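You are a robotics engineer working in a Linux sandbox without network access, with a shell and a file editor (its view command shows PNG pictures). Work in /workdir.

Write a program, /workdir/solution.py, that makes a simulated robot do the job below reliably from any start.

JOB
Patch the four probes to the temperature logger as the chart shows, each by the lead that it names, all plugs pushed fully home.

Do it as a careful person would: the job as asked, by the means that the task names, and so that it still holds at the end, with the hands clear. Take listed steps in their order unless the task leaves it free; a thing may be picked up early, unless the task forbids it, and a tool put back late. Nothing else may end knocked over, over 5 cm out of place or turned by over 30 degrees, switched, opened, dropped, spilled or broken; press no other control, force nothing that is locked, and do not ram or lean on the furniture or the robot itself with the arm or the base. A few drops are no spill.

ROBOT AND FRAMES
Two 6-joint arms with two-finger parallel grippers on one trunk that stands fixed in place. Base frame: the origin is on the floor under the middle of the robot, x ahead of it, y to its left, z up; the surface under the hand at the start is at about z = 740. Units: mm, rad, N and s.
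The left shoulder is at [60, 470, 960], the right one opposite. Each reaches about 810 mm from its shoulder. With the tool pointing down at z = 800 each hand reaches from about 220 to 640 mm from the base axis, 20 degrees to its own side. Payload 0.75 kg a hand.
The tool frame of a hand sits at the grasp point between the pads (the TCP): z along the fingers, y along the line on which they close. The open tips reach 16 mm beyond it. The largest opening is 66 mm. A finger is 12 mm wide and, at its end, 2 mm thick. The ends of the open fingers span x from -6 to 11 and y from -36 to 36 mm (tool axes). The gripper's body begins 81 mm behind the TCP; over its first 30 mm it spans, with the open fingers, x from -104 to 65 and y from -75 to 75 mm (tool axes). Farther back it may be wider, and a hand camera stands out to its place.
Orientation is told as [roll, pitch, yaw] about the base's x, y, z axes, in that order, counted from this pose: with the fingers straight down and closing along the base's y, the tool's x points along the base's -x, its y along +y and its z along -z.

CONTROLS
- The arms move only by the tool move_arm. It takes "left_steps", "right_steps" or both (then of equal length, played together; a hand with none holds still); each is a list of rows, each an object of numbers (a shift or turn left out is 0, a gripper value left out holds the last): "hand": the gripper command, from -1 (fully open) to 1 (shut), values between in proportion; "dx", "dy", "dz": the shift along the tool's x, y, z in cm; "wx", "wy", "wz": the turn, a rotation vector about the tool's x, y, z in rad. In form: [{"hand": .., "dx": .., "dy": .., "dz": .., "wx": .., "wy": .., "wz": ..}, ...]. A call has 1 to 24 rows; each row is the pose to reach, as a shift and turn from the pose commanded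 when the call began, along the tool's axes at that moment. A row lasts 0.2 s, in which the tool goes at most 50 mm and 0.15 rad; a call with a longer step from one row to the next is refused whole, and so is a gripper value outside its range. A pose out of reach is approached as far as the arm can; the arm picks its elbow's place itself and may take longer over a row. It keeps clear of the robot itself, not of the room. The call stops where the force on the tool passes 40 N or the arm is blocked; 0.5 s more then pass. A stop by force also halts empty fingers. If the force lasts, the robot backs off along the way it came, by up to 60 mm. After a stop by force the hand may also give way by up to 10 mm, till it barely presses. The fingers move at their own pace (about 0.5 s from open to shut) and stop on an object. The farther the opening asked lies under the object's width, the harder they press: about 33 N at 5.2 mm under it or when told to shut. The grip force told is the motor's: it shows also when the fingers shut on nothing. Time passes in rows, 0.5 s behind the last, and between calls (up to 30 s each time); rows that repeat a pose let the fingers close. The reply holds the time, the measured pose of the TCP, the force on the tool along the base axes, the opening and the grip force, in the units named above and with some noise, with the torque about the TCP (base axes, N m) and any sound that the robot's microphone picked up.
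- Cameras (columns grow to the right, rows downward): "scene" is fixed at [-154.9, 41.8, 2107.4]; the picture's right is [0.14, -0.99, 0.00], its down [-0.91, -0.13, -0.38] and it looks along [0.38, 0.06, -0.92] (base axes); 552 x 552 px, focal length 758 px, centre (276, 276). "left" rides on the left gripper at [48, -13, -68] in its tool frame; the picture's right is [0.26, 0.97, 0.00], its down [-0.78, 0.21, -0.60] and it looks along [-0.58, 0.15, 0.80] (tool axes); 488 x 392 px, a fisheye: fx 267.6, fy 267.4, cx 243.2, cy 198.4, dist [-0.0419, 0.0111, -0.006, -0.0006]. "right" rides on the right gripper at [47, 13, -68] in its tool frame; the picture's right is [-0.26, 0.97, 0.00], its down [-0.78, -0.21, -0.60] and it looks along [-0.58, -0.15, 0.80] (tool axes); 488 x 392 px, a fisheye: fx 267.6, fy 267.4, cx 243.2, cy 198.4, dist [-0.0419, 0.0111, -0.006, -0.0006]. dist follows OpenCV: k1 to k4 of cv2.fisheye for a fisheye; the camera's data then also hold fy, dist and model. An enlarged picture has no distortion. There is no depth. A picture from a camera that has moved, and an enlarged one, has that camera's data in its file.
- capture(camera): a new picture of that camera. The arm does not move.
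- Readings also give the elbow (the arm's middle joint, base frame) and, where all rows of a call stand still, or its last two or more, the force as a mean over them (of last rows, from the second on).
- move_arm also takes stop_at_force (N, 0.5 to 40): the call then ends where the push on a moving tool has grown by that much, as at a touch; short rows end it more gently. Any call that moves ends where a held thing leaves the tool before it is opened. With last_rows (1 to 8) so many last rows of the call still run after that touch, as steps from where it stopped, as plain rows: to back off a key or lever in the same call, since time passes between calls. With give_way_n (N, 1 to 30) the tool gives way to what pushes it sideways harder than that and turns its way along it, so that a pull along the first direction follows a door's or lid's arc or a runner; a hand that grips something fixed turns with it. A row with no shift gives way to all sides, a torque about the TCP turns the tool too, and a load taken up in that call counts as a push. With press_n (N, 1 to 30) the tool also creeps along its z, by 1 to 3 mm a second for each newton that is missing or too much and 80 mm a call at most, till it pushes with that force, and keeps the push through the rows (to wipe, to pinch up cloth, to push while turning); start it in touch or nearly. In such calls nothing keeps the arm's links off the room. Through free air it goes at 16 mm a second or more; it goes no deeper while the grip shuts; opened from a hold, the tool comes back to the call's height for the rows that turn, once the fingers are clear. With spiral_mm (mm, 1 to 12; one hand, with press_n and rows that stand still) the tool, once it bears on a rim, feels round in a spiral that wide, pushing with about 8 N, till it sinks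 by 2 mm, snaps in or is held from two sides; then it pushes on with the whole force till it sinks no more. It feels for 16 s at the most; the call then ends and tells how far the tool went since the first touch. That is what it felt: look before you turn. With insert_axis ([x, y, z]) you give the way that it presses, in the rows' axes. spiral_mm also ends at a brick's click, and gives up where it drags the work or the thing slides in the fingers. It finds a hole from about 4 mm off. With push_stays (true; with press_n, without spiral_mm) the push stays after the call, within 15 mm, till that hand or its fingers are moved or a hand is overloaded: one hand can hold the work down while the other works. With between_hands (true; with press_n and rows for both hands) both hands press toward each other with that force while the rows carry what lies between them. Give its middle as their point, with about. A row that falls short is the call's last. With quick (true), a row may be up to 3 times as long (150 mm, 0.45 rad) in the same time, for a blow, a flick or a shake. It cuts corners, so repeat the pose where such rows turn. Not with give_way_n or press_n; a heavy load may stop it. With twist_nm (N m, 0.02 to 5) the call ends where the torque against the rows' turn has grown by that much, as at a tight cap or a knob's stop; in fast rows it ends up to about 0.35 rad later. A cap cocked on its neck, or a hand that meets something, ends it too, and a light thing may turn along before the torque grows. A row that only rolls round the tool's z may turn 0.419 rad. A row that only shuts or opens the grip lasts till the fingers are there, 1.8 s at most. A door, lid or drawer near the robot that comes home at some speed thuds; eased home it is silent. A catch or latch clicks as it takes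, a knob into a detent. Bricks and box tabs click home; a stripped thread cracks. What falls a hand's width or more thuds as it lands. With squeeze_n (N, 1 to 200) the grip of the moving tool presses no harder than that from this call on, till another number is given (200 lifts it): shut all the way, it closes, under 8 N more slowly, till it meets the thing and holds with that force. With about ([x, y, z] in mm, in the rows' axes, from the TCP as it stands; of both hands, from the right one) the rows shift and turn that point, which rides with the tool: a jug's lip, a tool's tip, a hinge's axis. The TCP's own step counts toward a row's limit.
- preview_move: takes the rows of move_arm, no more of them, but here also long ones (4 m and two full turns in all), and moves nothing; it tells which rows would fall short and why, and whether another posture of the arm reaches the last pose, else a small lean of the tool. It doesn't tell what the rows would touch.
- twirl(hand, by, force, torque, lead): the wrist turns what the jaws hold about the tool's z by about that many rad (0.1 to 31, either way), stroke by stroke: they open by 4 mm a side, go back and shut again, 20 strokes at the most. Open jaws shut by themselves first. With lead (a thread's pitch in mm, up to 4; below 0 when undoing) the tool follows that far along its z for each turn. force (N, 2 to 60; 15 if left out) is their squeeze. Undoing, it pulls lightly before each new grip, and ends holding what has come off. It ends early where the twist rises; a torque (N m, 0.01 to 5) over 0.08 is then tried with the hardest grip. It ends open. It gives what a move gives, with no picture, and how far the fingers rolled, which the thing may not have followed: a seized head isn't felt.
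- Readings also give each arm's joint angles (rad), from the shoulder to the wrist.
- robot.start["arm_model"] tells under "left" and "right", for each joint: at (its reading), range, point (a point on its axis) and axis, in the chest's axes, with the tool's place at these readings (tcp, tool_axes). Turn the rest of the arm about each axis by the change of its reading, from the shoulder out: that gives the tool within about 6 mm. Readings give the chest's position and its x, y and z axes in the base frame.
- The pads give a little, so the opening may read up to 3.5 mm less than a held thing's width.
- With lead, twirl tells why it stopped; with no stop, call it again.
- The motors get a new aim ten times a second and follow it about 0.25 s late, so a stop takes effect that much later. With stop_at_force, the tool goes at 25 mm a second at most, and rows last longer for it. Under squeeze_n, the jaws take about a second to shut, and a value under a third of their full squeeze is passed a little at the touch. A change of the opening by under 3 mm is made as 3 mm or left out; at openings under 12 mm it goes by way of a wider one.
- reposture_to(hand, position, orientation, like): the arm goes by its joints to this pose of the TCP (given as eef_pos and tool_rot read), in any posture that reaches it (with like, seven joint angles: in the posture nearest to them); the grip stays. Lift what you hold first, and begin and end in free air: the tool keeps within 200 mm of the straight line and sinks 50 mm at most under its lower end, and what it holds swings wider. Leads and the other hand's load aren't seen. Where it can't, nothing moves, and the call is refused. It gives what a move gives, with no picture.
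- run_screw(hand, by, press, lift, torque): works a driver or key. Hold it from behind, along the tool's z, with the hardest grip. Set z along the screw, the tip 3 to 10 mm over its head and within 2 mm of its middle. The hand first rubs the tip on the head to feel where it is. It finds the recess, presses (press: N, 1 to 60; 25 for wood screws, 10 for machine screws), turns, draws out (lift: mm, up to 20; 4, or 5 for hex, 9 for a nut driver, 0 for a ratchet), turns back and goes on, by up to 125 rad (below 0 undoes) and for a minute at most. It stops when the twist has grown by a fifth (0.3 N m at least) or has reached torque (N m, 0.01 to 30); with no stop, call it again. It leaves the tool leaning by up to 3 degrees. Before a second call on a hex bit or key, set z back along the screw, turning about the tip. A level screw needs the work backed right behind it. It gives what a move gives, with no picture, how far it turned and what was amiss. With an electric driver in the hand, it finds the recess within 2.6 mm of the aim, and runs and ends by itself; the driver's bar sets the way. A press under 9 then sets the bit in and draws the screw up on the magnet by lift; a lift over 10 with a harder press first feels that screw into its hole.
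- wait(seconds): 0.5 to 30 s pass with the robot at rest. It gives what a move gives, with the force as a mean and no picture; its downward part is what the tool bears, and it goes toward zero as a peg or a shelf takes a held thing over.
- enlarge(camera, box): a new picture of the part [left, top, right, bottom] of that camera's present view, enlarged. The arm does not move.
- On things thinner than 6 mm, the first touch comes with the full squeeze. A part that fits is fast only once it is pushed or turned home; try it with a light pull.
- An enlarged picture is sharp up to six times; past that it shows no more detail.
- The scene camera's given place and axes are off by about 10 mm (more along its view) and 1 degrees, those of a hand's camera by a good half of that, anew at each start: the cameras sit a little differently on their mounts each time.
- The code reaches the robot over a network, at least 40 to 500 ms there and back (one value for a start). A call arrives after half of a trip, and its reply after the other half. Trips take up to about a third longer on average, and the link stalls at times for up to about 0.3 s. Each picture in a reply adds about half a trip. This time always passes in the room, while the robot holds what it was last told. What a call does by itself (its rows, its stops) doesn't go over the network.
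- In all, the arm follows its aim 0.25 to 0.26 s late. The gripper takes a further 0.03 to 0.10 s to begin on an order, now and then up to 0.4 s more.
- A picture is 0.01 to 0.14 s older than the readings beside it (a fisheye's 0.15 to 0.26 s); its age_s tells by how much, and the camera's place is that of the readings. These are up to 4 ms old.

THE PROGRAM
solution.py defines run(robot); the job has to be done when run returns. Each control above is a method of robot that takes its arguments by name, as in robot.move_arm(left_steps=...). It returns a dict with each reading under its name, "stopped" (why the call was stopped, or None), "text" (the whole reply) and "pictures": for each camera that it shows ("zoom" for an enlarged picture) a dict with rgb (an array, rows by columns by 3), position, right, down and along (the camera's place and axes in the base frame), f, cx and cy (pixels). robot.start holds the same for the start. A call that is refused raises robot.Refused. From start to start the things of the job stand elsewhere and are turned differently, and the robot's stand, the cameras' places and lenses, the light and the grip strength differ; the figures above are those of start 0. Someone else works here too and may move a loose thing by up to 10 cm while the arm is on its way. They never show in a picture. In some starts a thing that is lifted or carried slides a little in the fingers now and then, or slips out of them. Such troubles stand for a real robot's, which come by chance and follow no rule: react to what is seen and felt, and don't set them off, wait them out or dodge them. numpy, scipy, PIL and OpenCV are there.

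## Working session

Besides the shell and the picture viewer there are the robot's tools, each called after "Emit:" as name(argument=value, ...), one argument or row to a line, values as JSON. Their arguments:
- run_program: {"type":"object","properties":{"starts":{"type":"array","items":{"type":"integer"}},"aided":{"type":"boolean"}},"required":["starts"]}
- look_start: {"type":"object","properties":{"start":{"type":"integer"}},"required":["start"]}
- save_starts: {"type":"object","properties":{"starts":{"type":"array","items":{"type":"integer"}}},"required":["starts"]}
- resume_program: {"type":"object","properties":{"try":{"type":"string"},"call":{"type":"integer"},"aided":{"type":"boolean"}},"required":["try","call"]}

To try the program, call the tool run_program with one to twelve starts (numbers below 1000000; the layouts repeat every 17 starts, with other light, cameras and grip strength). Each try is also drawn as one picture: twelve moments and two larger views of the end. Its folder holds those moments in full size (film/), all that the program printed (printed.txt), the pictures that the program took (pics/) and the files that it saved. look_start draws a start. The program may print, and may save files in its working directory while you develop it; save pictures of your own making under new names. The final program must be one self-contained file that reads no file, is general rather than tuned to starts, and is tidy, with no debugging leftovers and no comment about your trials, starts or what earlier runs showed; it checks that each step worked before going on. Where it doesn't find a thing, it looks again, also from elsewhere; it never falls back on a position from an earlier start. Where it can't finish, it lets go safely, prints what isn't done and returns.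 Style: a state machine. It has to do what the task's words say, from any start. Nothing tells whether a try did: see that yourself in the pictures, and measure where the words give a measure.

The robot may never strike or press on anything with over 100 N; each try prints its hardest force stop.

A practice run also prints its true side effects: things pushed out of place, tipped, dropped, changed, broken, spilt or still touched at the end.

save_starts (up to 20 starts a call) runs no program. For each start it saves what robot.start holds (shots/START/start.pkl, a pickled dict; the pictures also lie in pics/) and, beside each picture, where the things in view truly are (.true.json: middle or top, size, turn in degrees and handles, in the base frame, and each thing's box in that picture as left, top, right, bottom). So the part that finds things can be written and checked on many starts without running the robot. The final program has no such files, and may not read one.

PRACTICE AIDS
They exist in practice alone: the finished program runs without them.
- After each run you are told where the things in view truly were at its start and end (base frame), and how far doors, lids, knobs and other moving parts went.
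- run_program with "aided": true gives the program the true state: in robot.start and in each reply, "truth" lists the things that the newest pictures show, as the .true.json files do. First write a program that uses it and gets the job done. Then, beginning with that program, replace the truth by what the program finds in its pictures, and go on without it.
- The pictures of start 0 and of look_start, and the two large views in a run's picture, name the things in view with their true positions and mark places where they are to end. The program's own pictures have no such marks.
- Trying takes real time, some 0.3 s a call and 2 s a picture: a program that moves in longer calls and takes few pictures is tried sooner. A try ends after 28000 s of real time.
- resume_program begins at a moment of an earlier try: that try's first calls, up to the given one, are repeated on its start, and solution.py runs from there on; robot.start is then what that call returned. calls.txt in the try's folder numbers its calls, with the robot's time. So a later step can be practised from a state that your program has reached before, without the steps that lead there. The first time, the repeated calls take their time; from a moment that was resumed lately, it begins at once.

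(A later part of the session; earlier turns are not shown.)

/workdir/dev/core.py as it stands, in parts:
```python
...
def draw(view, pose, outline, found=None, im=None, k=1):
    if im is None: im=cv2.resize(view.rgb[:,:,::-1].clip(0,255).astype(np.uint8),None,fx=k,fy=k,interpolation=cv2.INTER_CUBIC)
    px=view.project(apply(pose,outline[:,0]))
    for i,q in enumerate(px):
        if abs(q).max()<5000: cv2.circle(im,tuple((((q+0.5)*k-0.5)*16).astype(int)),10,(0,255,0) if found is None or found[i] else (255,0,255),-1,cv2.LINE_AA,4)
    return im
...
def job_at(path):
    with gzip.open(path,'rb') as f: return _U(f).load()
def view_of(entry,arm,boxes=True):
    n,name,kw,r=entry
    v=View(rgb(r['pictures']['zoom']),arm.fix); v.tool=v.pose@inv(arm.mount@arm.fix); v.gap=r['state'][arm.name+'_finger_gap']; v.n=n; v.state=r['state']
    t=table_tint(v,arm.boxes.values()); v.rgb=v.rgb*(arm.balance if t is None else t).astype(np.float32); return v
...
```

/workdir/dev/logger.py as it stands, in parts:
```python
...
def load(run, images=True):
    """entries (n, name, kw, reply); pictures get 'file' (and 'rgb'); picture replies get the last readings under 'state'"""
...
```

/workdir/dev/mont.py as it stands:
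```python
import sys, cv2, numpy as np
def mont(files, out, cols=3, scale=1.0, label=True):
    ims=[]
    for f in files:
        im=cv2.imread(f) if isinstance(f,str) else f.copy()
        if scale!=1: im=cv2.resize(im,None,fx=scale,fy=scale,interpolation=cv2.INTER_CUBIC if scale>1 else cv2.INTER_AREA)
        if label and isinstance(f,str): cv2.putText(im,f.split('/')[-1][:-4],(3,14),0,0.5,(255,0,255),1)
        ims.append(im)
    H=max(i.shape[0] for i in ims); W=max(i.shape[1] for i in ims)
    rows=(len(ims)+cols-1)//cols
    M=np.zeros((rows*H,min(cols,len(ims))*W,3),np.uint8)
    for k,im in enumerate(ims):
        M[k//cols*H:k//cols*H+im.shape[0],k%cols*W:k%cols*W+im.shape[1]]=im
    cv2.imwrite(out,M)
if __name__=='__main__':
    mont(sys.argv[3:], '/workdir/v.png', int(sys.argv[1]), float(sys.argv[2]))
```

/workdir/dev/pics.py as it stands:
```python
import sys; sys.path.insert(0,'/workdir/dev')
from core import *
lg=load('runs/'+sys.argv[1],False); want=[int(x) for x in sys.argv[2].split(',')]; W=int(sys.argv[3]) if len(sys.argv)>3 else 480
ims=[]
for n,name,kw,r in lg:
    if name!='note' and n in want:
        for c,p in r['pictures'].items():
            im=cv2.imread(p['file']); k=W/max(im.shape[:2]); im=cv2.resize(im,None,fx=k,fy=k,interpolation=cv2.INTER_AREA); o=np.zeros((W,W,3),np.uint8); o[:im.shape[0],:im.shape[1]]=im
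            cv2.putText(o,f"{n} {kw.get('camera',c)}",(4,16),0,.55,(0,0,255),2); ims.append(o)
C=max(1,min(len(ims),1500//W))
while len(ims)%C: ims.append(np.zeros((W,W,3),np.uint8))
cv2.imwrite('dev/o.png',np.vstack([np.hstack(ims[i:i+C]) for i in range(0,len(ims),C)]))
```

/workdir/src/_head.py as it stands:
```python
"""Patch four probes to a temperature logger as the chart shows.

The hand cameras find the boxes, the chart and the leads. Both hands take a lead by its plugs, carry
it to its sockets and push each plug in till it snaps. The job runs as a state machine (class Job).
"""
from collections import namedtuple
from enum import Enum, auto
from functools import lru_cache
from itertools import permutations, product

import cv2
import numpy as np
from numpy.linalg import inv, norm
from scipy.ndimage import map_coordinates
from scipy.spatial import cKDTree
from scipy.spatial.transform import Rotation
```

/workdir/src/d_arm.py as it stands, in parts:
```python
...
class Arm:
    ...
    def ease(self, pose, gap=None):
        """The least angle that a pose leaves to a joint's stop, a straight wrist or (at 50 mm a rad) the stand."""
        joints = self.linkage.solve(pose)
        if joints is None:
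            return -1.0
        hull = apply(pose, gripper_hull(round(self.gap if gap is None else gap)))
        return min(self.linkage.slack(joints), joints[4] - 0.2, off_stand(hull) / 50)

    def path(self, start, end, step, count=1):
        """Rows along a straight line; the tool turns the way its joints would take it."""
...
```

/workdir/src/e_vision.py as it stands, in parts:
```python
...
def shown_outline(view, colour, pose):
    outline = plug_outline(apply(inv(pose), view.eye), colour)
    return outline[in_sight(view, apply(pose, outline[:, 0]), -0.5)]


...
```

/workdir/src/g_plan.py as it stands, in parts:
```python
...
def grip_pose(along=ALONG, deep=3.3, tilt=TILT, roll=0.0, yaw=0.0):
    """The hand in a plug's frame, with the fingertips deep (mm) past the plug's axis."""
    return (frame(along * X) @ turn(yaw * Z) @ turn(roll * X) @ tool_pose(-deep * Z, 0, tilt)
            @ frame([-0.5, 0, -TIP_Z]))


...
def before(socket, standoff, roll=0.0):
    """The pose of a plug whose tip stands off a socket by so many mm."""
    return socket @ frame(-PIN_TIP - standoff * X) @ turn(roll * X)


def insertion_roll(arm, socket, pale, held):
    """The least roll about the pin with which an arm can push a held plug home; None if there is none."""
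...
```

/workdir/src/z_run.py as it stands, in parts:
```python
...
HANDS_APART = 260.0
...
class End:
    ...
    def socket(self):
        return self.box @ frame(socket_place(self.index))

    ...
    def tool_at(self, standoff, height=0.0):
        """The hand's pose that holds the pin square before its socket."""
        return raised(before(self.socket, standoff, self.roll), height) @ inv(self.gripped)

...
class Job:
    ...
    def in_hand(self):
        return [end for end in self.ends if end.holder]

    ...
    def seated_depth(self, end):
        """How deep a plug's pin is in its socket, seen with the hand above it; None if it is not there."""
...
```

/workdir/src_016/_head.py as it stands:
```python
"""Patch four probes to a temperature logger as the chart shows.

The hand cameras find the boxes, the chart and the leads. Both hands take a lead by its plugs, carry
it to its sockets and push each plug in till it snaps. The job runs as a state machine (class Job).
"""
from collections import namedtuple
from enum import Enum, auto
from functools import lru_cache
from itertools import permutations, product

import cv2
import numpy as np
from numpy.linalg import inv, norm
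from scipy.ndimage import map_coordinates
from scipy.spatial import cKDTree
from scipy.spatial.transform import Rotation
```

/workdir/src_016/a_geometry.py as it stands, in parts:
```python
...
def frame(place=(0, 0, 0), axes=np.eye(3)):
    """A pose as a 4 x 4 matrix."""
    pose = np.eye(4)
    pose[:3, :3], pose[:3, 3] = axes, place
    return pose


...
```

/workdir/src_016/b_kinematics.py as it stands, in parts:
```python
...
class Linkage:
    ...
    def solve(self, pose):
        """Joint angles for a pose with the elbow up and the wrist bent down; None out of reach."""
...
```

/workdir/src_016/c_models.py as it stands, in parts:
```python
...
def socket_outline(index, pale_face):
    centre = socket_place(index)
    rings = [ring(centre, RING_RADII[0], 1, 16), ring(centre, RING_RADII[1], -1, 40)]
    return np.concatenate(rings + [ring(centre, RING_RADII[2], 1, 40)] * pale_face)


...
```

```bash
cd /workdir && grep -v "press\|\] held\|ring \[\|lying\|\] tip\|bias\|\] at\|\] pre\|\] gap\|LIFT" runs/018_start13/debug.txt | cut -c1-150 | head -130
```

```text
[0] CALIBRATE None
[2] fingers left 1.0 [ 43.1  -7.  -65.5]
[3] fingers right 1.0 [ 38.4   7.4 -59.9]
[3] FIND_BOXES None
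[6] box left True [585.  325.7 787. ] 4.0
[10] box right False [595.4  34.6 793.2] 3.91
[14] box left False [585.6  34.8 787.6] 4.0
[18] box right True [597.  323.5 788.7] 3.91
[19] READ_CHART None
[27] MEASURE_SOCKETS None
[29] socket the yellow plug for socket 1 of the probe box left 0.0 [0.3 0.1 1. ] [-0.7 -1.2 -0.2] 1.0 149
[31] socket the red plug for socket 2 of the probe box left 0.0 [0.1 0.5 0.2] [-0.5 -1.2  0.1] 1.0 238
[33] socket the blue plug for socket 3 of the probe box left 0.0 [-0.   0.2 -0.3] [-0.4 -1.2  0.2] 1.0 234
[35] socket the green plug for socket 4 of the probe box left 0.0 [-0.1  0.3 -0.6] [-0.2 -1.1  0.6] 1.0 192
[37] socket the red plug for socket 1 of the logger left 0.0 [0.5 1.1 0.1] [-0.6  0.5  0. ] 1.0 82
[39] socket the green plug for socket 2 of the logger left -0.05 [-0.1  1.2 -0.3] [-0.4  0.4  0.3] 1.0 135
[42] socket the yellow plug for socket 3 of the logger right 0.5 [-12.9   5.1 -11.3] [-2.9 -1.2  2.8] 0.99 163
[44] socket the blue plug for socket 4 of the logger right 0.2 [-12.3   4.1 -11.9] [-3.1 -1.2  2.3] 1.0 64
[45] SURVEY None
[50] seen [('y', 1, array([568., 514., 752.])), ('y', -1, array([448., -27., 758.])), ('r', 1, array([355., 410., 752.])), ('r', -1, array([ 380., -14
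[50] PICK None
[53] grip [ 5.5 -0.5 -2.6] [ -0.  -11.5 -15.5] 26.39 3.84 74.39
[62] PICK the yellow plug for socket 1 of the probe box
[65] grip [ 2.5  0.  -3.9] [180.    0.  -22.9] 25.0 12.0 164.14
[72] LAY_DOWN the yellow plug for socket 3 of the logger
[74] laid [377.6  -3.3 742.5] [-2.4  0.6  1.8]
[79] BRING None
[80] LAY_DOWN the yellow plug for socket 1 of the probe box
[82] laid [487.8 461.4 748.2] [ 0.1 -0.2  8.4]
[85] BRING None
[85] SURVEY None
[90] seen [('y', 1, array([486., 472., 752.])), ('y', -1, array([341.,  14., 758.])), ('r', 1, array([356., 454., 752.])), ('r', -1, array([378., -97.
[90] PICK None
[93] grip [ 1.5 -0.3 -2.9] [ -0.   -5.7 -22.9] 25.7 0.9 108.61
[100] PICK the yellow plug for socket 1 of the probe box
[103] grip [ 1.4  0.6 -2.3] [ 14.3  11.5 -15.5] 28.86 4.86 260.62
[113] BRING the yellow plug for socket 3 of the logger
[115] LAY_DOWN the yellow plug for socket 1 of the probe box
[117] laid [483.7 460.3 746.7] [-11.4  -0.4  23. ]
[120] BRING None
[121] LAY_DOWN the yellow plug for socket 3 of the logger
[123] laid [388.5 -13.9 749. ] [-3.6 -3.1 17.1]
[126] BRING None
[126] SURVEY None
[131] seen [('y', 1, array([485., 468., 752.])), ('y', -1, array([396., -35., 758.])), ('r', 1, array([356., 454., 752.])), ('r', -1, array([379., -97
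[131] PICK None
[134] grip [-2.5  0.  -3.9] [ -0.    0.  -22.9] 25.0 0.0 107.31
[141] PICK the yellow plug for socket 1 of the probe box
[144] grip [-2.5  0.  -3.9] [ -0.    0.  -22.9] 25.0 0.0 204.87
[152] BRING the yellow plug for socket 3 of the logger
[155] ALIGN the yellow plug for socket 1 of the probe box
[163] PUSH the yellow plug for socket 1 of the probe box
[170] RELEASE the yellow plug for socket 1 of the probe box
[173] BRING None
[174] LAY_DOWN the yellow plug for socket 3 of the logger
[176] laid [434.9 -48.6 751.1] [-2.7 -4.7  4.6]
[179] BRING None
[179] SURVEY None
[184] seen [('y', -1, array([437., -66., 758.])), ('r', 1, array([356., 454., 752.])), ('r', -1, array([379., -97., 758.])), ('b', 1, array([443., 318
[184] PICK None
[187] grip [-2.5  0.4 -1.9] [  0.   11.5 -22.9] 26.39 1.08 167.01
[197] BRING the yellow plug for socket 3 of the logger
[198] LAY_DOWN the yellow plug for socket 3 of the logger
[200] laid [434.8 -50.2 751.4] [-0.4  0.2  4. ]
[203] BRING None
[203] SURVEY None
[208] seen [('y', -1, array([436., -70., 758.])), ('r', 1, array([356., 453., 752.])), ('r', -1, array([377., -97., 758.])), ('b', 1, array([443., 317
[208] PICK None
[211] grip [-2.5  0.4 -1.9] [  0.   11.5 -22.9] 26.39 1.08 166.68
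[216] SETBACK the yellow plug for socket 3 of the logger is no longer where it was
[216] RECOVER the yellow plug for socket 3 of the logger
[219] BRING None
[219] SURVEY None
[224] seen [('y', -1, array([438., -69., 758.])), ('r', 1, array([356., 454., 752.])), ('r', -1, array([379., -97., 758.])), ('b', 1, array([443., 317
[224] PICK None
[227] grip [-2.5  0.  -3.9] [ -0.    0.  -22.9] 25.0 0.0 232.37
[234] PICK the red plug for socket 2 of the probe box
[237] grip [-2.5  0.  -3.9] [ -0.    0.  -22.9] 25.0 0.0 227.33
[245] BRING the red plug for socket 1 of the logger
[247] SETBACK a pose is out of reach
[247] RECOVER the red plug for socket 2 of the probe box
[247] BRING None
[249] SETBACK a pose is out of reach
[249] RECOVER the red plug for socket 2 of the probe box
[249] BRING None
[251] SETBACK a pose is out of reach
[251] RECOVER the red plug for socket 2 of the probe box
[251] BRING None
[253] SETBACK a pose is out of reach
[253] RECOVER the red plug for socket 2 of the probe box
[253] BRING None
[255] SETBACK a pose is out of reach
[255] RECOVER the red plug for socket 2 of the probe box
[255] BRING None
[257] SETBACK a pose is out of reach
[257] RECOVER the red plug for socket 2 of the probe box
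[263] BRING None
[263] SURVEY None
[268] seen [('y', -1, array([437., -69., 758.])), ('r', 1, array([341., 455., 752.])), ('r', -1, array([393., -91., 758.])), ('b', 1, array([443., 318
[268] PICK None
[271] grip [-2.5  0.  -0.2] [ -0.    0.  -22.9] 25.0 4.64 112.24
[278] PICK the green plug for socket 4 of the probe box
[281] grip [-2.5  0.  -3.9] [ -0.    0.  -22.9] 25.0 0.0 166.42
[289] BRING the green plug for socket 2 of the logger
[292] ALIGN the green plug for socket 4 of the probe box
[302] PUSH the green plug for socket 4 of the probe box
[309] RELEASE the green plug for socket 4 of the probe box
[312] BRING None
[313] LAY_DOWN the green plug for socket 2 of the logger
[315] laid [466.  -34.3 751.1] [-1.6 -2.5  5.4]
[318] BRING None
[318] SURVEY None
[323] seen [('y', -1, array([432., -64., 758.])), ('r', 1, array([341., 455., 752.])), ('r', -1, array([392., -92., 758.])), ('b', 1, array([442., 318
[323] PICK None
[326] grip [-2.5 -0.3 -2.9] [ -0.   -5.7 -22.9] 25.7 0.42 123.46
[334] BRING the green plug for socket 2 of the logger
[336] ALIGN the green plug for socket 2 of the logger
[344] PUSH the green plug for socket 2 of the logger
[352] RELEASE the green plug for socket 2 of the logger
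[355] BRING None
[355] SURVEY None
[360] seen [('y', -1, array([430., -63., 758.])), ('r', 1, array([342., 454., 752.])), ('r', -1, array([392., -91., 758.])), ('b', 1, array([442., 318
[360] PICK None
[363] grip [-2.5  0.  -3.9] [ -0.    0.  -22.9] 25.0 0.0 148.47
[370] PICK the blue plug for socket 3 of the probe box
[373] grip [-2.5  0.  -3.9] [ -0.    0.  -22.9] 25.0 0.0 241.24
[381] BRING the blue plug for socket 4 of the logger
[384] ALIGN the blue plug for socket 3 of the probe box
[394] PUSH the blue plug for socket 3 of the probe box
[401] RELEASE the blue plug for socket 3 of the probe box
```

```bash
cd /workdir && grep -n "\] held" runs/018_start13/debug.txt | awk -F'[][]' '$2<250' | cut -c1-110; cat > dev/t14.py <<'E'
import sys; sys.path.insert(0,'/workdir/dev')
from core import *
job=job_at('runs/018_start13/states/247_bring.pkl')
end,mate=job.in_hand()
print(end,end.holder.name,end.roll,end.arm.ease(end.tool_at(25,45)))
print(mate,mate.holder.name,mate.roll,mate.socket[:3,3])
shift = max(HANDS_APART - mate.side * (mate.socket - end.socket)[1, 3], 0) * mate.side * Y
for so in (60,100,140,180,220):
    p=frame(shift + 40 * Z) @ before(mate.socket, so, 0) @ inv(mate.held); print(p[:3,3],mate.holder.ease(p),mate.holder.linkage.solve(p))
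for e in job.ends:
  if e.pale: continue
  for arm in job.arms:
    s=''
    for tilt in (.2,.27,.33,.4,.47,.55,.65,.75):
        r=insertion_roll(arm,e.socket,e.pale,inv(grip_pose(-1,4.5,tilt))); s+=f' {tilt}:'+('  -  ' if r is None else f'{r:5.2f}')
    print(e.index,arm.name[0],s)
E
python3 dev/t14.py
```

```text
40:[80] held [ 4.7  0.2 11. ] [ 7.   5.9 12.1] 0.01 12.8 0.65 1.0
64:[114] held [ 1.8  0.1 12.8] [ 4.5  4.  20.4] -0.01 12.8 0.66 0.17
65:[115] held [ 0.5 -0.3 12.5] [2.3 5.6 9.5] 0.05 12.8 0.54 1.0
70:[121] held [ 0.4 -0.3 12.5] [2.2 5.5 9.5] 0.05 12.8 0.56 1.0
93:[153] held [-3.2  0.2 14.8] [-0.9  3.9 20.6] -0.01 12.8 0.57 1.0
94:[154] held [-2.9 -0.2 13.1] [-0.4  5.5 16.2] 0.01 12.8 0.56 1.0
96:[157] held [-3.2  0.3 15. ] [-0.9  3.7 20.8] -0.01 12.8 0.71 1.0
99:[159] held [-3.2  0.3 15. ] [-0.9  3.8 20.7] -0.01 12.8 0.73 1.0
102:[161] held [-3.2  0.2 15. ] [-0.9  3.8 20.6] -0.01 12.8 0.75 1.0
105:[163] held [-3.1  0.2 14.9] [-0.9  3.8 20.7] -0.01 12.8 0.74 1.0
115:[170] held [-3.   0.2 14.9] [-0.7  3.7 21.2] -0.01 12.8 0.74 1.0
121:[174] held [-2.9 -0.2 13. ] [-0.6  5.6 15.4] -0.0 12.8 0.63 1.0
138:[198] held [-7.4 -0.5 15.4] [-5.4  4.6 16.9] 0.05 12.8 0.56 1.0
172:[246] held [-5.1  0.2 12.9] [-2.1  6.4 18.6] -0.01 12.8 0.56 1.0
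173:[247] held [-2.8 -0.3 13.9] [-0.6  4.7 15.9] 0.02 12.8 0.51 1.0
178:[248] held [-5.1  0.2 12.9] [-2.2  6.4 18.6] -0.01 12.8 0.58 1.0
179:[249] held [-2.8 -0.3 13.9] [-0.6  4.7 15.9] 0.02 12.8 0.5 1.0
the red plug for socket 2 of the probe box left 6.661338147750939e-16 0.39066394261041687
the red plug for socket 1 of the logger right 6.661338147750939e-16 [586.068 119.976 786.966]
[494.698  94.786 840.386] -1.0 None
[454.7    94.776 840.734] -1.0 None
[414.701  94.765 841.081] -1.0 None
[374.703  94.755 841.429] -1.0 None
[334.704  94.744 841.777] -1.0 None
2 l  0.2:  -   0.27:-0.40 0.33:-0.35 0.4:-0.30 0.47:-0.20 0.55:-0.15 0.65:-0.10 0.75:-0.10
2 r  0.2:  -   0.27:  -   0.33:  -   0.4: 0.50 0.47: 0.45 0.55: 0.35 0.65: 0.30 0.75: 0.25
0 l  0.2: 0.00 0.27: 0.00 0.33: 0.00 0.4: 0.00 0.47: 0.00 0.55: 0.00 0.65: 0.00 0.75: 0.00
0 r  0.2:  -   0.27:  -   0.33:  -   0.4:  -   0.47:  -   0.55:  -   0.65:  -   0.75:  -  
3 l  0.2:  -   0.27:  -   0.33:  -   0.4:  -   0.47:  -   0.55:-0.60 0.65:-0.55 0.75:-0.55
3 r  0.2: 0.45 0.27: 0.35 0.33: 0.25 0.4: 0.20 0.47: 0.10 0.55: 0.05 0.65: 0.00 0.75: 0.00
1 l  0.2:-0.30 0.27:-0.20 0.33:-0.15 0.4:-0.05 0.47: 0.00 0.55: 0.00 0.65: 0.00 0.75: 0.00
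1 r  0.2:  -   0.27:  -   0.33:  -   0.4:  -   0.47:  -   0.55:  -   0.65:  -   0.75:  -  
```

```bash
cd /workdir && awk -F'[][]' '($2>=208 && $2<=216)' runs/018_start13/debug.txt | cut -c1-150; grep -n "SETBACK the yellow\|seat fit\|inspect" runs/018_start13/debug.txt | cut -c1-120; python3 dev/pics.py 018_start13 210,211,213,216,114,614,612 370
```

```text
[208] seen [('y', -1, array([436., -70., 758.])), ('r', 1, array([356., 453., 752.])), ('r', -1, array([377., -97., 758.])), ('b', 1, array([443., 317
[208] PICK None
[211] lying [432.7 -59.8 749.8] [ -0.2  -4.5 -61.1] 0.81 0.97
[211] grip [-2.5  0.4 -1.9] [  0.   11.5 -22.9] 26.39 1.08 166.68
[213] lying [434.7 -51.3 752.7] [  5.2  -7.4 -59.5] 0.62 1.0
[216] lying [439.2 -52.3 751.4] [  3.   -7.7 -44.5] 0.15 0.3
[216] SETBACK the yellow plug for socket 3 of the logger is no longer where it was
[216] RECOVER the yellow plug for socket 3 of the logger
150:[216] SETBACK the yellow plug for socket 3 of the logger is no longer where it was
380:[431] SETBACK the yellow plug for socket 3 of the logger is no longer where it was
545:[611] seat fit 0.5 1.0
546:[611] inspect the yellow plug for socket 1 of the probe box 8.31
571:[634] SETBACK the yellow plug for socket 1 of the probe box did not go home
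608:[660] seat fit 0.75 1.0
609:[660] inspect the yellow plug for socket 1 of the probe box 10.32
610:[662] seat fit 0.78 1.0
611:[662] inspect the blue plug for socket 3 of the probe box 10.14
612:[664] seat fit 0.8 1.0
613:[664] inspect the green plug for socket 4 of the probe box 9.88
614:[666] seat fit 0.78 1.0
615:[666] inspect the red plug for socket 1 of the logger 9.89
616:[668] seat fit 0.71 1.0
617:[668] inspect the green plug for socket 2 of the logger 9.97
618:[671] seat fit 0.77 1.0
619:[671] inspect the blue plug for socket 4 of the logger 9.7
```

View /workdir/dev/o.png

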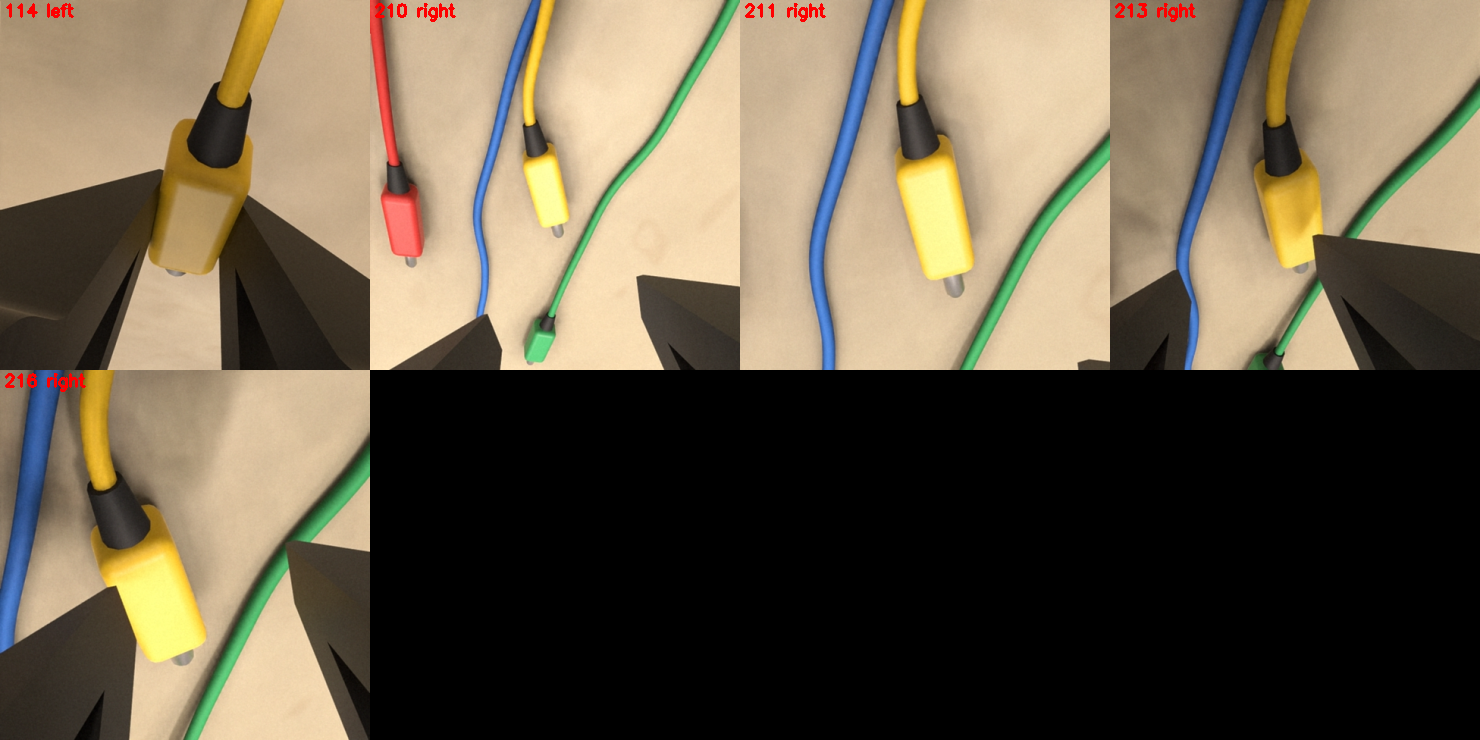

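```bash
cd /workdir && for s in 0 5; do echo start $s; grep -B9 "SETBACK" runs/018_start$s/debug.txt | grep -v "RECOVER\|LIFT\|BRING\|SURVEY\|seen" | cut -c1-135; done; python3 - <<'E'
import sys; sys.path.insert(0,'dev')
from logger import load
import glob
for d in sorted(glob.glob('runs/018_*')):
    print(d,[(n,str(r['stopped'])[:60] if r.get('stopped') else r['heard']) for n,name,kw,r in load(d,False) if name=='move_arm' and (r.get('stopped') or r.get('heard') and 'snap' not in str(r['heard']))])
E
```

```text
start 0
[167] PICK the blue plug for socket 3 of the probe box
[170] lying [ 445.  -249.2  744.8] [  3.5  -1.1 -92. ] 0.78 1.0
[170] grip [-2.5  0.  -3.9] [ -0.    0.  -22.9] 25.0 0.0 142.95
[172] lying [ 438.7 -249.7  743.5] [  4.4  -2.  -90.9] 0.86 1.0
[175] lying [ 437.  -248.9  744.7] [  4.6  -1.9 -90.7] 0.84 1.0
[176] at [ 0.7  1.8 -3. ] [0.2 2.3 6.8]
[177] gap 12.9
[178] SETBACK the blue plug for socket 3 of the probe box has slipped out
--
[212] lying [480.2 293.1 747.8] [-1.8 -3.5 89.6] 0.86 1.0
[212] grip [-2.5  0.2  0.7] [-14.3 -22.9 -22.9] 25.2 23.82 7.46
[214] lying [480.6 291.4 747.9] [-0.7 -3.7 89.5] 0.92 1.0
[217] lying [480.2 290.6 748.2] [-0.4 -3.5 89.3] 0.84 1.0
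[218] pre [ 4.8  1.5 -7.9] [-14.1   2.5  11.4]
[220] at [ 5.3 -0.6 -7.2] [-19.6   1.2  20.5]
[221] gap 10.6
[222] SETBACK the blue plug for socket 3 of the probe box has slipped out
--
[230] PICK None
[233] lying [480.4 295.4 747.7] [-1.5 -3.4 88.2] 0.89 1.0
[233] grip [-2.4  0.4  1.3] [-14.3 -22.9 -29.8] 25.2 23.24 7.28
[235] lying [480.9 293.3 748.7] [-0.3 -3.6 88.3] 0.83 1.0
[238] lying [480.6 292.9 748.8] [ 0.1 -3.6 88.2] 0.76 1.0
[239] pre [ 5.6  1.  -8.9] [-12.4   2.1  10.5]
[241] at [ 6.  -1.1 -8.3] [-14.2  -2.   17.4]
[242] gap 0.0
[242] SETBACK the fingers did not close on the blue plug for socket 3 of the probe box alone
--
[322] at [ 0.3 -1.8 -1. ] [-2.3 -0.9  4.9]
[323] gap 12.9
[323] PICK the green plug for socket 4 of the probe box
[326] lying [300.7 -18.5 739.2] [   3.6   -0.3 -106.2] 0.6 1.0
[326] grip [-2.5  0.  -0.8] [ -0.    0.  -15.5] 20.0 4.83 194.88
[328] lying [297.6 -20.6 740.3] [   5.    -1.1 -105.4] 0.62 1.0
[331] lying [296.7 -20.7 740.9] [  -2.    -0.9 -106.6] 0.47 1.0
[332] at [  2.1   1.  -12.7] [4.8 9.  4.9]
[333] gap 0.0
[333] SETBACK the fingers did not close on the green plug for socket 2 of the logger alone
start 5
[196] lying [345.1 436.3 747.7] [-2.1 -4.  97.6] 0.73 1.0
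[197] at [-0.2 -0.7 -1.5] [ 1.5 -1.7  9.4]
[198] gap 12.9
[198] PICK the yellow plug for socket 1 of the probe box
[201] lying [465.7 -68.8 746.9] [  2.8   1.9 -90. ] 0.81 1.0
[201] grip [-2.3 -0.9  2. ] [ 14.3  28.6 -22.9] 30.83 6.5 33.19
[204] lying [476.7 -83.5 750.9] [  4.3  -0.9 -93.6] 0.78 1.0
[206] lying [472.  -83.  750.6] [  6.1  -1.6 -93.2] 0.74 1.0
[209] lying [471.  -84.  749.8] [  4.4  -1.6 -92.9] 0.74 1.0
[210] SETBACK a move was stopped (stopped in row 4 (right hand): the force on the tool passed its limit at 40 N (the readings are from 
--
[216] PICK None
[219] lying [465.3 -69.2 746.4] [  2.9   1.8 -90.1] 0.83 1.0
[219] grip [-2.3 -0.9  2. ] [ 14.3  28.6 -22.9] 30.83 6.56 33.63
[222] lying [476.9 -82.8 751.4] [  4.5  -0.9 -93.2] 0.79 1.0
[224] lying [472.1 -82.8 751. ] [  6.1  -1.5 -93.1] 0.73 1.0
[227] lying [471.2 -84.  749.5] [  4.6  -1.6 -93.2] 0.78 1.0
[228] pre [  7.1   1.3 -23.8] [-23.  -15.3  19.2]
[230] at [  8.4   1.4 -23.9] [-24.  -18.8  19.5]
[231] gap 0.0
[231] SETBACK the fingers did not close on the yellow plug for socket 3 of the logger alone
[237] PICK None
[240] lying [457.4 -69.8 747.3] [  2.   -0.4 -90.5] 0.77 1.0
[240] grip [-2.3 -0.9  2. ] [ 14.3  28.6 -22.9] 30.83 6.54 41.45
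[243] lying [463.4 -78.3 755.6] [   2.     0.5 -106.8] 0.17 0.77
[243] SETBACK the yellow plug for socket 3 of the logger is no longer where it was
--
[272] PICK None
[275] lying [ 482.  -113.4  748.5] [  4.4  -2.5 -85.1] 0.78 1.0
[275] grip [-2.  -2.   3.1] [ 14.3  34.4 -22.9] 31.43 8.12 17.03
[277] lying [ 478.5 -114.7  748.7] [  4.9  -3.  -85.7] 0.74 1.0
[280] lying [ 475.7 -114.4  749.5] [  6.6  -1.9 -84.6] 0.74 1.0
[281] pre [  5.9   0.8 -12.5] [-13.3  -6.5  10.2]
[283] at [ 7.2 -1.2 -5.7] [-12.3  -4.9  10.3]
[284] gap 0.0
[284] SETBACK the fingers did not close on the yellow plug for socket 3 of the logger alone
runs/018_start0 [(73, 'stopped in row 1 (right hand): the force on the tool passed ')]
runs/018_start13 [(261, 'thud'), (637, 'pop')]
runs/018_start14 []
runs/018_start5 [(210, 'stopped in row 4 (right hand): the force on the tool passed '), (229, 'stopped in row 2 (right hand): the force on the tool passed ')]
```

```bash
cd /workdir && python3 dev/pics.py 018_start0 211,212,214,217,325,328,331,69,72 370; cp dev/o.png dev/o1.png; python3 dev/pics.py 018_start5 200,201,204,209,243,275,277,280 370; awk -F'[][]' '($2>=60 && $2<=80)' runs/018_start0/debug.txt | cut -c1-150
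```

```text
[60] gap 15.2
[60] PICK the yellow plug for socket 1 of the probe box
[63] lying [ 480.4 -170.3  738.5] [  2.    0.2 -93.9] 0.86 1.0
[63] grip [ 2.6  0.  -3.3] [180.    0.  -29.8] 25.0 13.2 57.05
[65] lying [ 473.3 -168.3  738.8] [  2.2   0.1 -93.7] 0.91 1.0
[68] lying [ 472.  -168.4  741.4] [  2.5  -1.1 -93.1] 0.88 1.0
[69] at [ 2.8  0.2 -4.3] [-9.9 -8.3 11.6]
[70] gap 12.9
[70] LAY_DOWN the yellow plug for socket 3 of the logger
[72] laid [ 387.9 -110.1  741.9] [ -9.  -11.1  25.4]
[75] LIFT None
[76] BRING None
[77] held [-2.6  0.4 20.8] [-2.2 -2.  11.5] 0.05 12.9 0.58 1.0
[77] LAY_DOWN the yellow plug for socket 1 of the probe box
[79] laid [391.9 309.9 749.2] [-0.9 -0.4  5.4]
```

View /workdir/dev/o1.png

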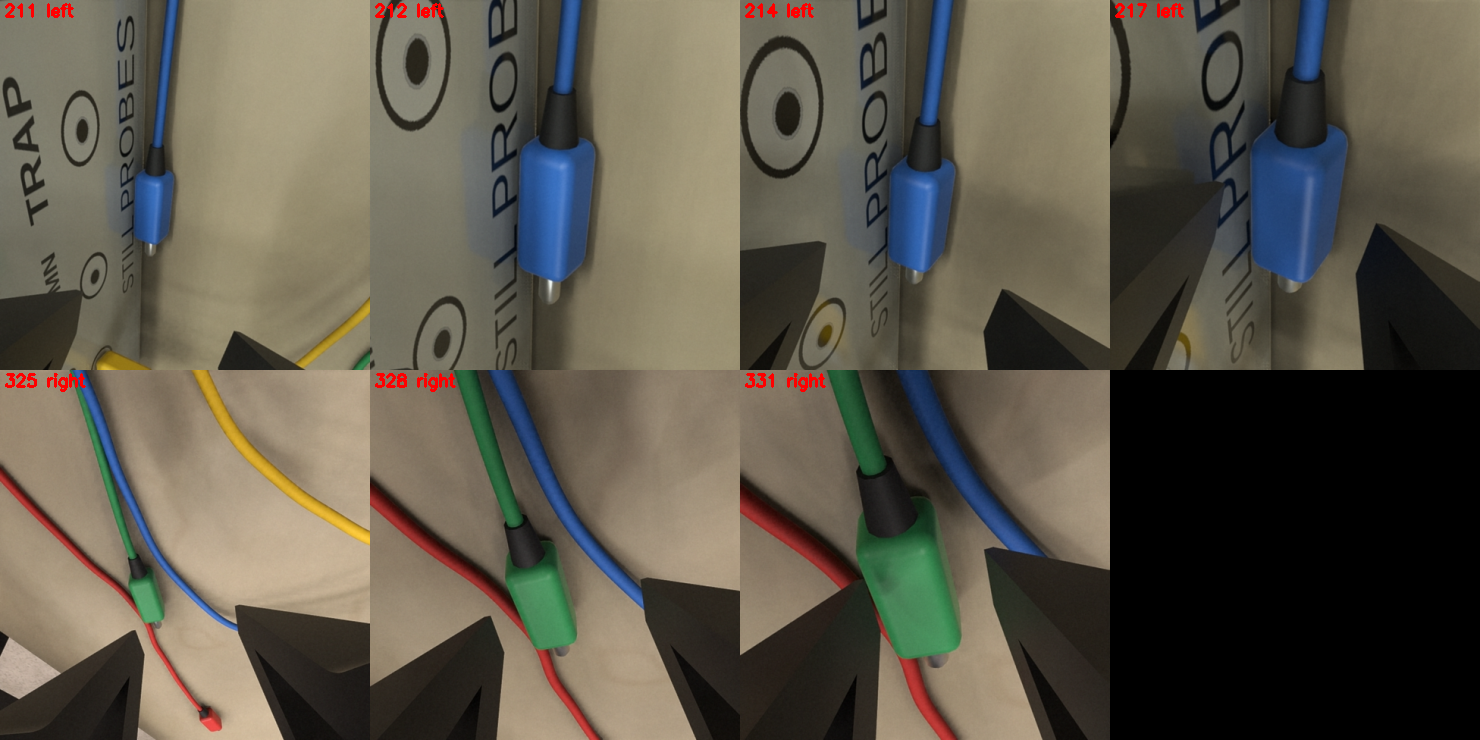

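View /workdir/dev/o.png

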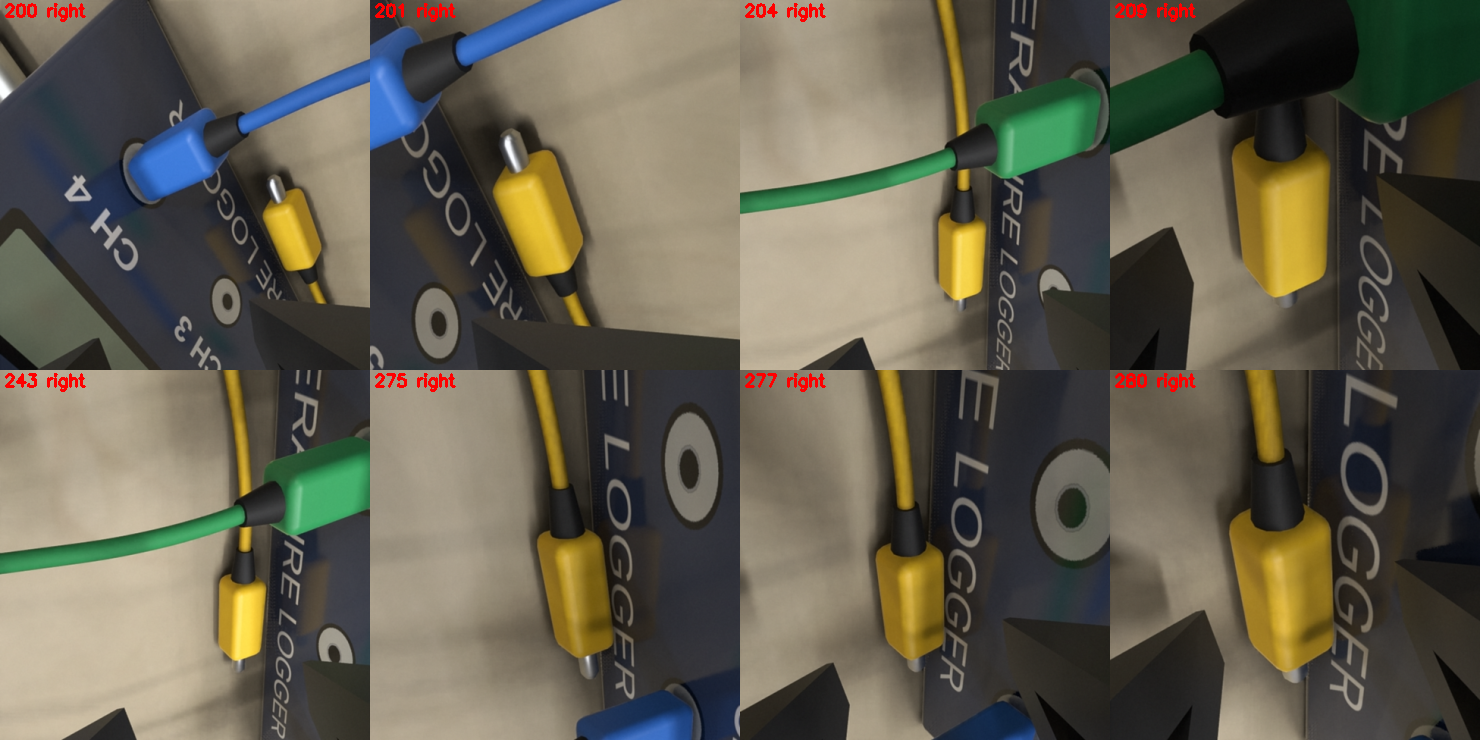

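```bash
cd /workdir && cat > dev/t15.py <<'E'
import sys; sys.path.insert(0,'/workdir/dev')
from core import *
f=sorted(glob.glob('runs/018_start13/states/*_inspect.pkl'))[0]; job=job_at(f); lg={e[0]:e for e in load('runs/018_start13',False) if e[1]=='enlarge'}
end=[e for e in job.ends if e.colour=='yellow' and e.pale][0]; arm=end.arm
view=view_of(lg[611],arm); arm.look=lambda *a: view
ims=[]
for k in range(2):
    old=end.box; d=job.seated_depth(end); print(d,(end.box-old)[:3,3],end.twist,end.roll)
    plug=before(end.socket,-d,end.roll); im=draw(view,plug,shown_outline(view,end.colour,plug)); ims.append(draw(view,end.box,socket_outline(end.index,True),im=im))
cv2.imwrite('dev/o.png',cv2.resize(np.hstack(ims),None,fx=.8,fy=.8))
E
python3 dev/t15.py
```

```text
8.305591101374244 [ 0.367 -0.586  0.302] -0.006341030687371573 6.661338147750939e-16
8.307845789827862 [ 0.031 -0.005 -0.032] -0.006341030687371573 6.661338147750939e-16
```

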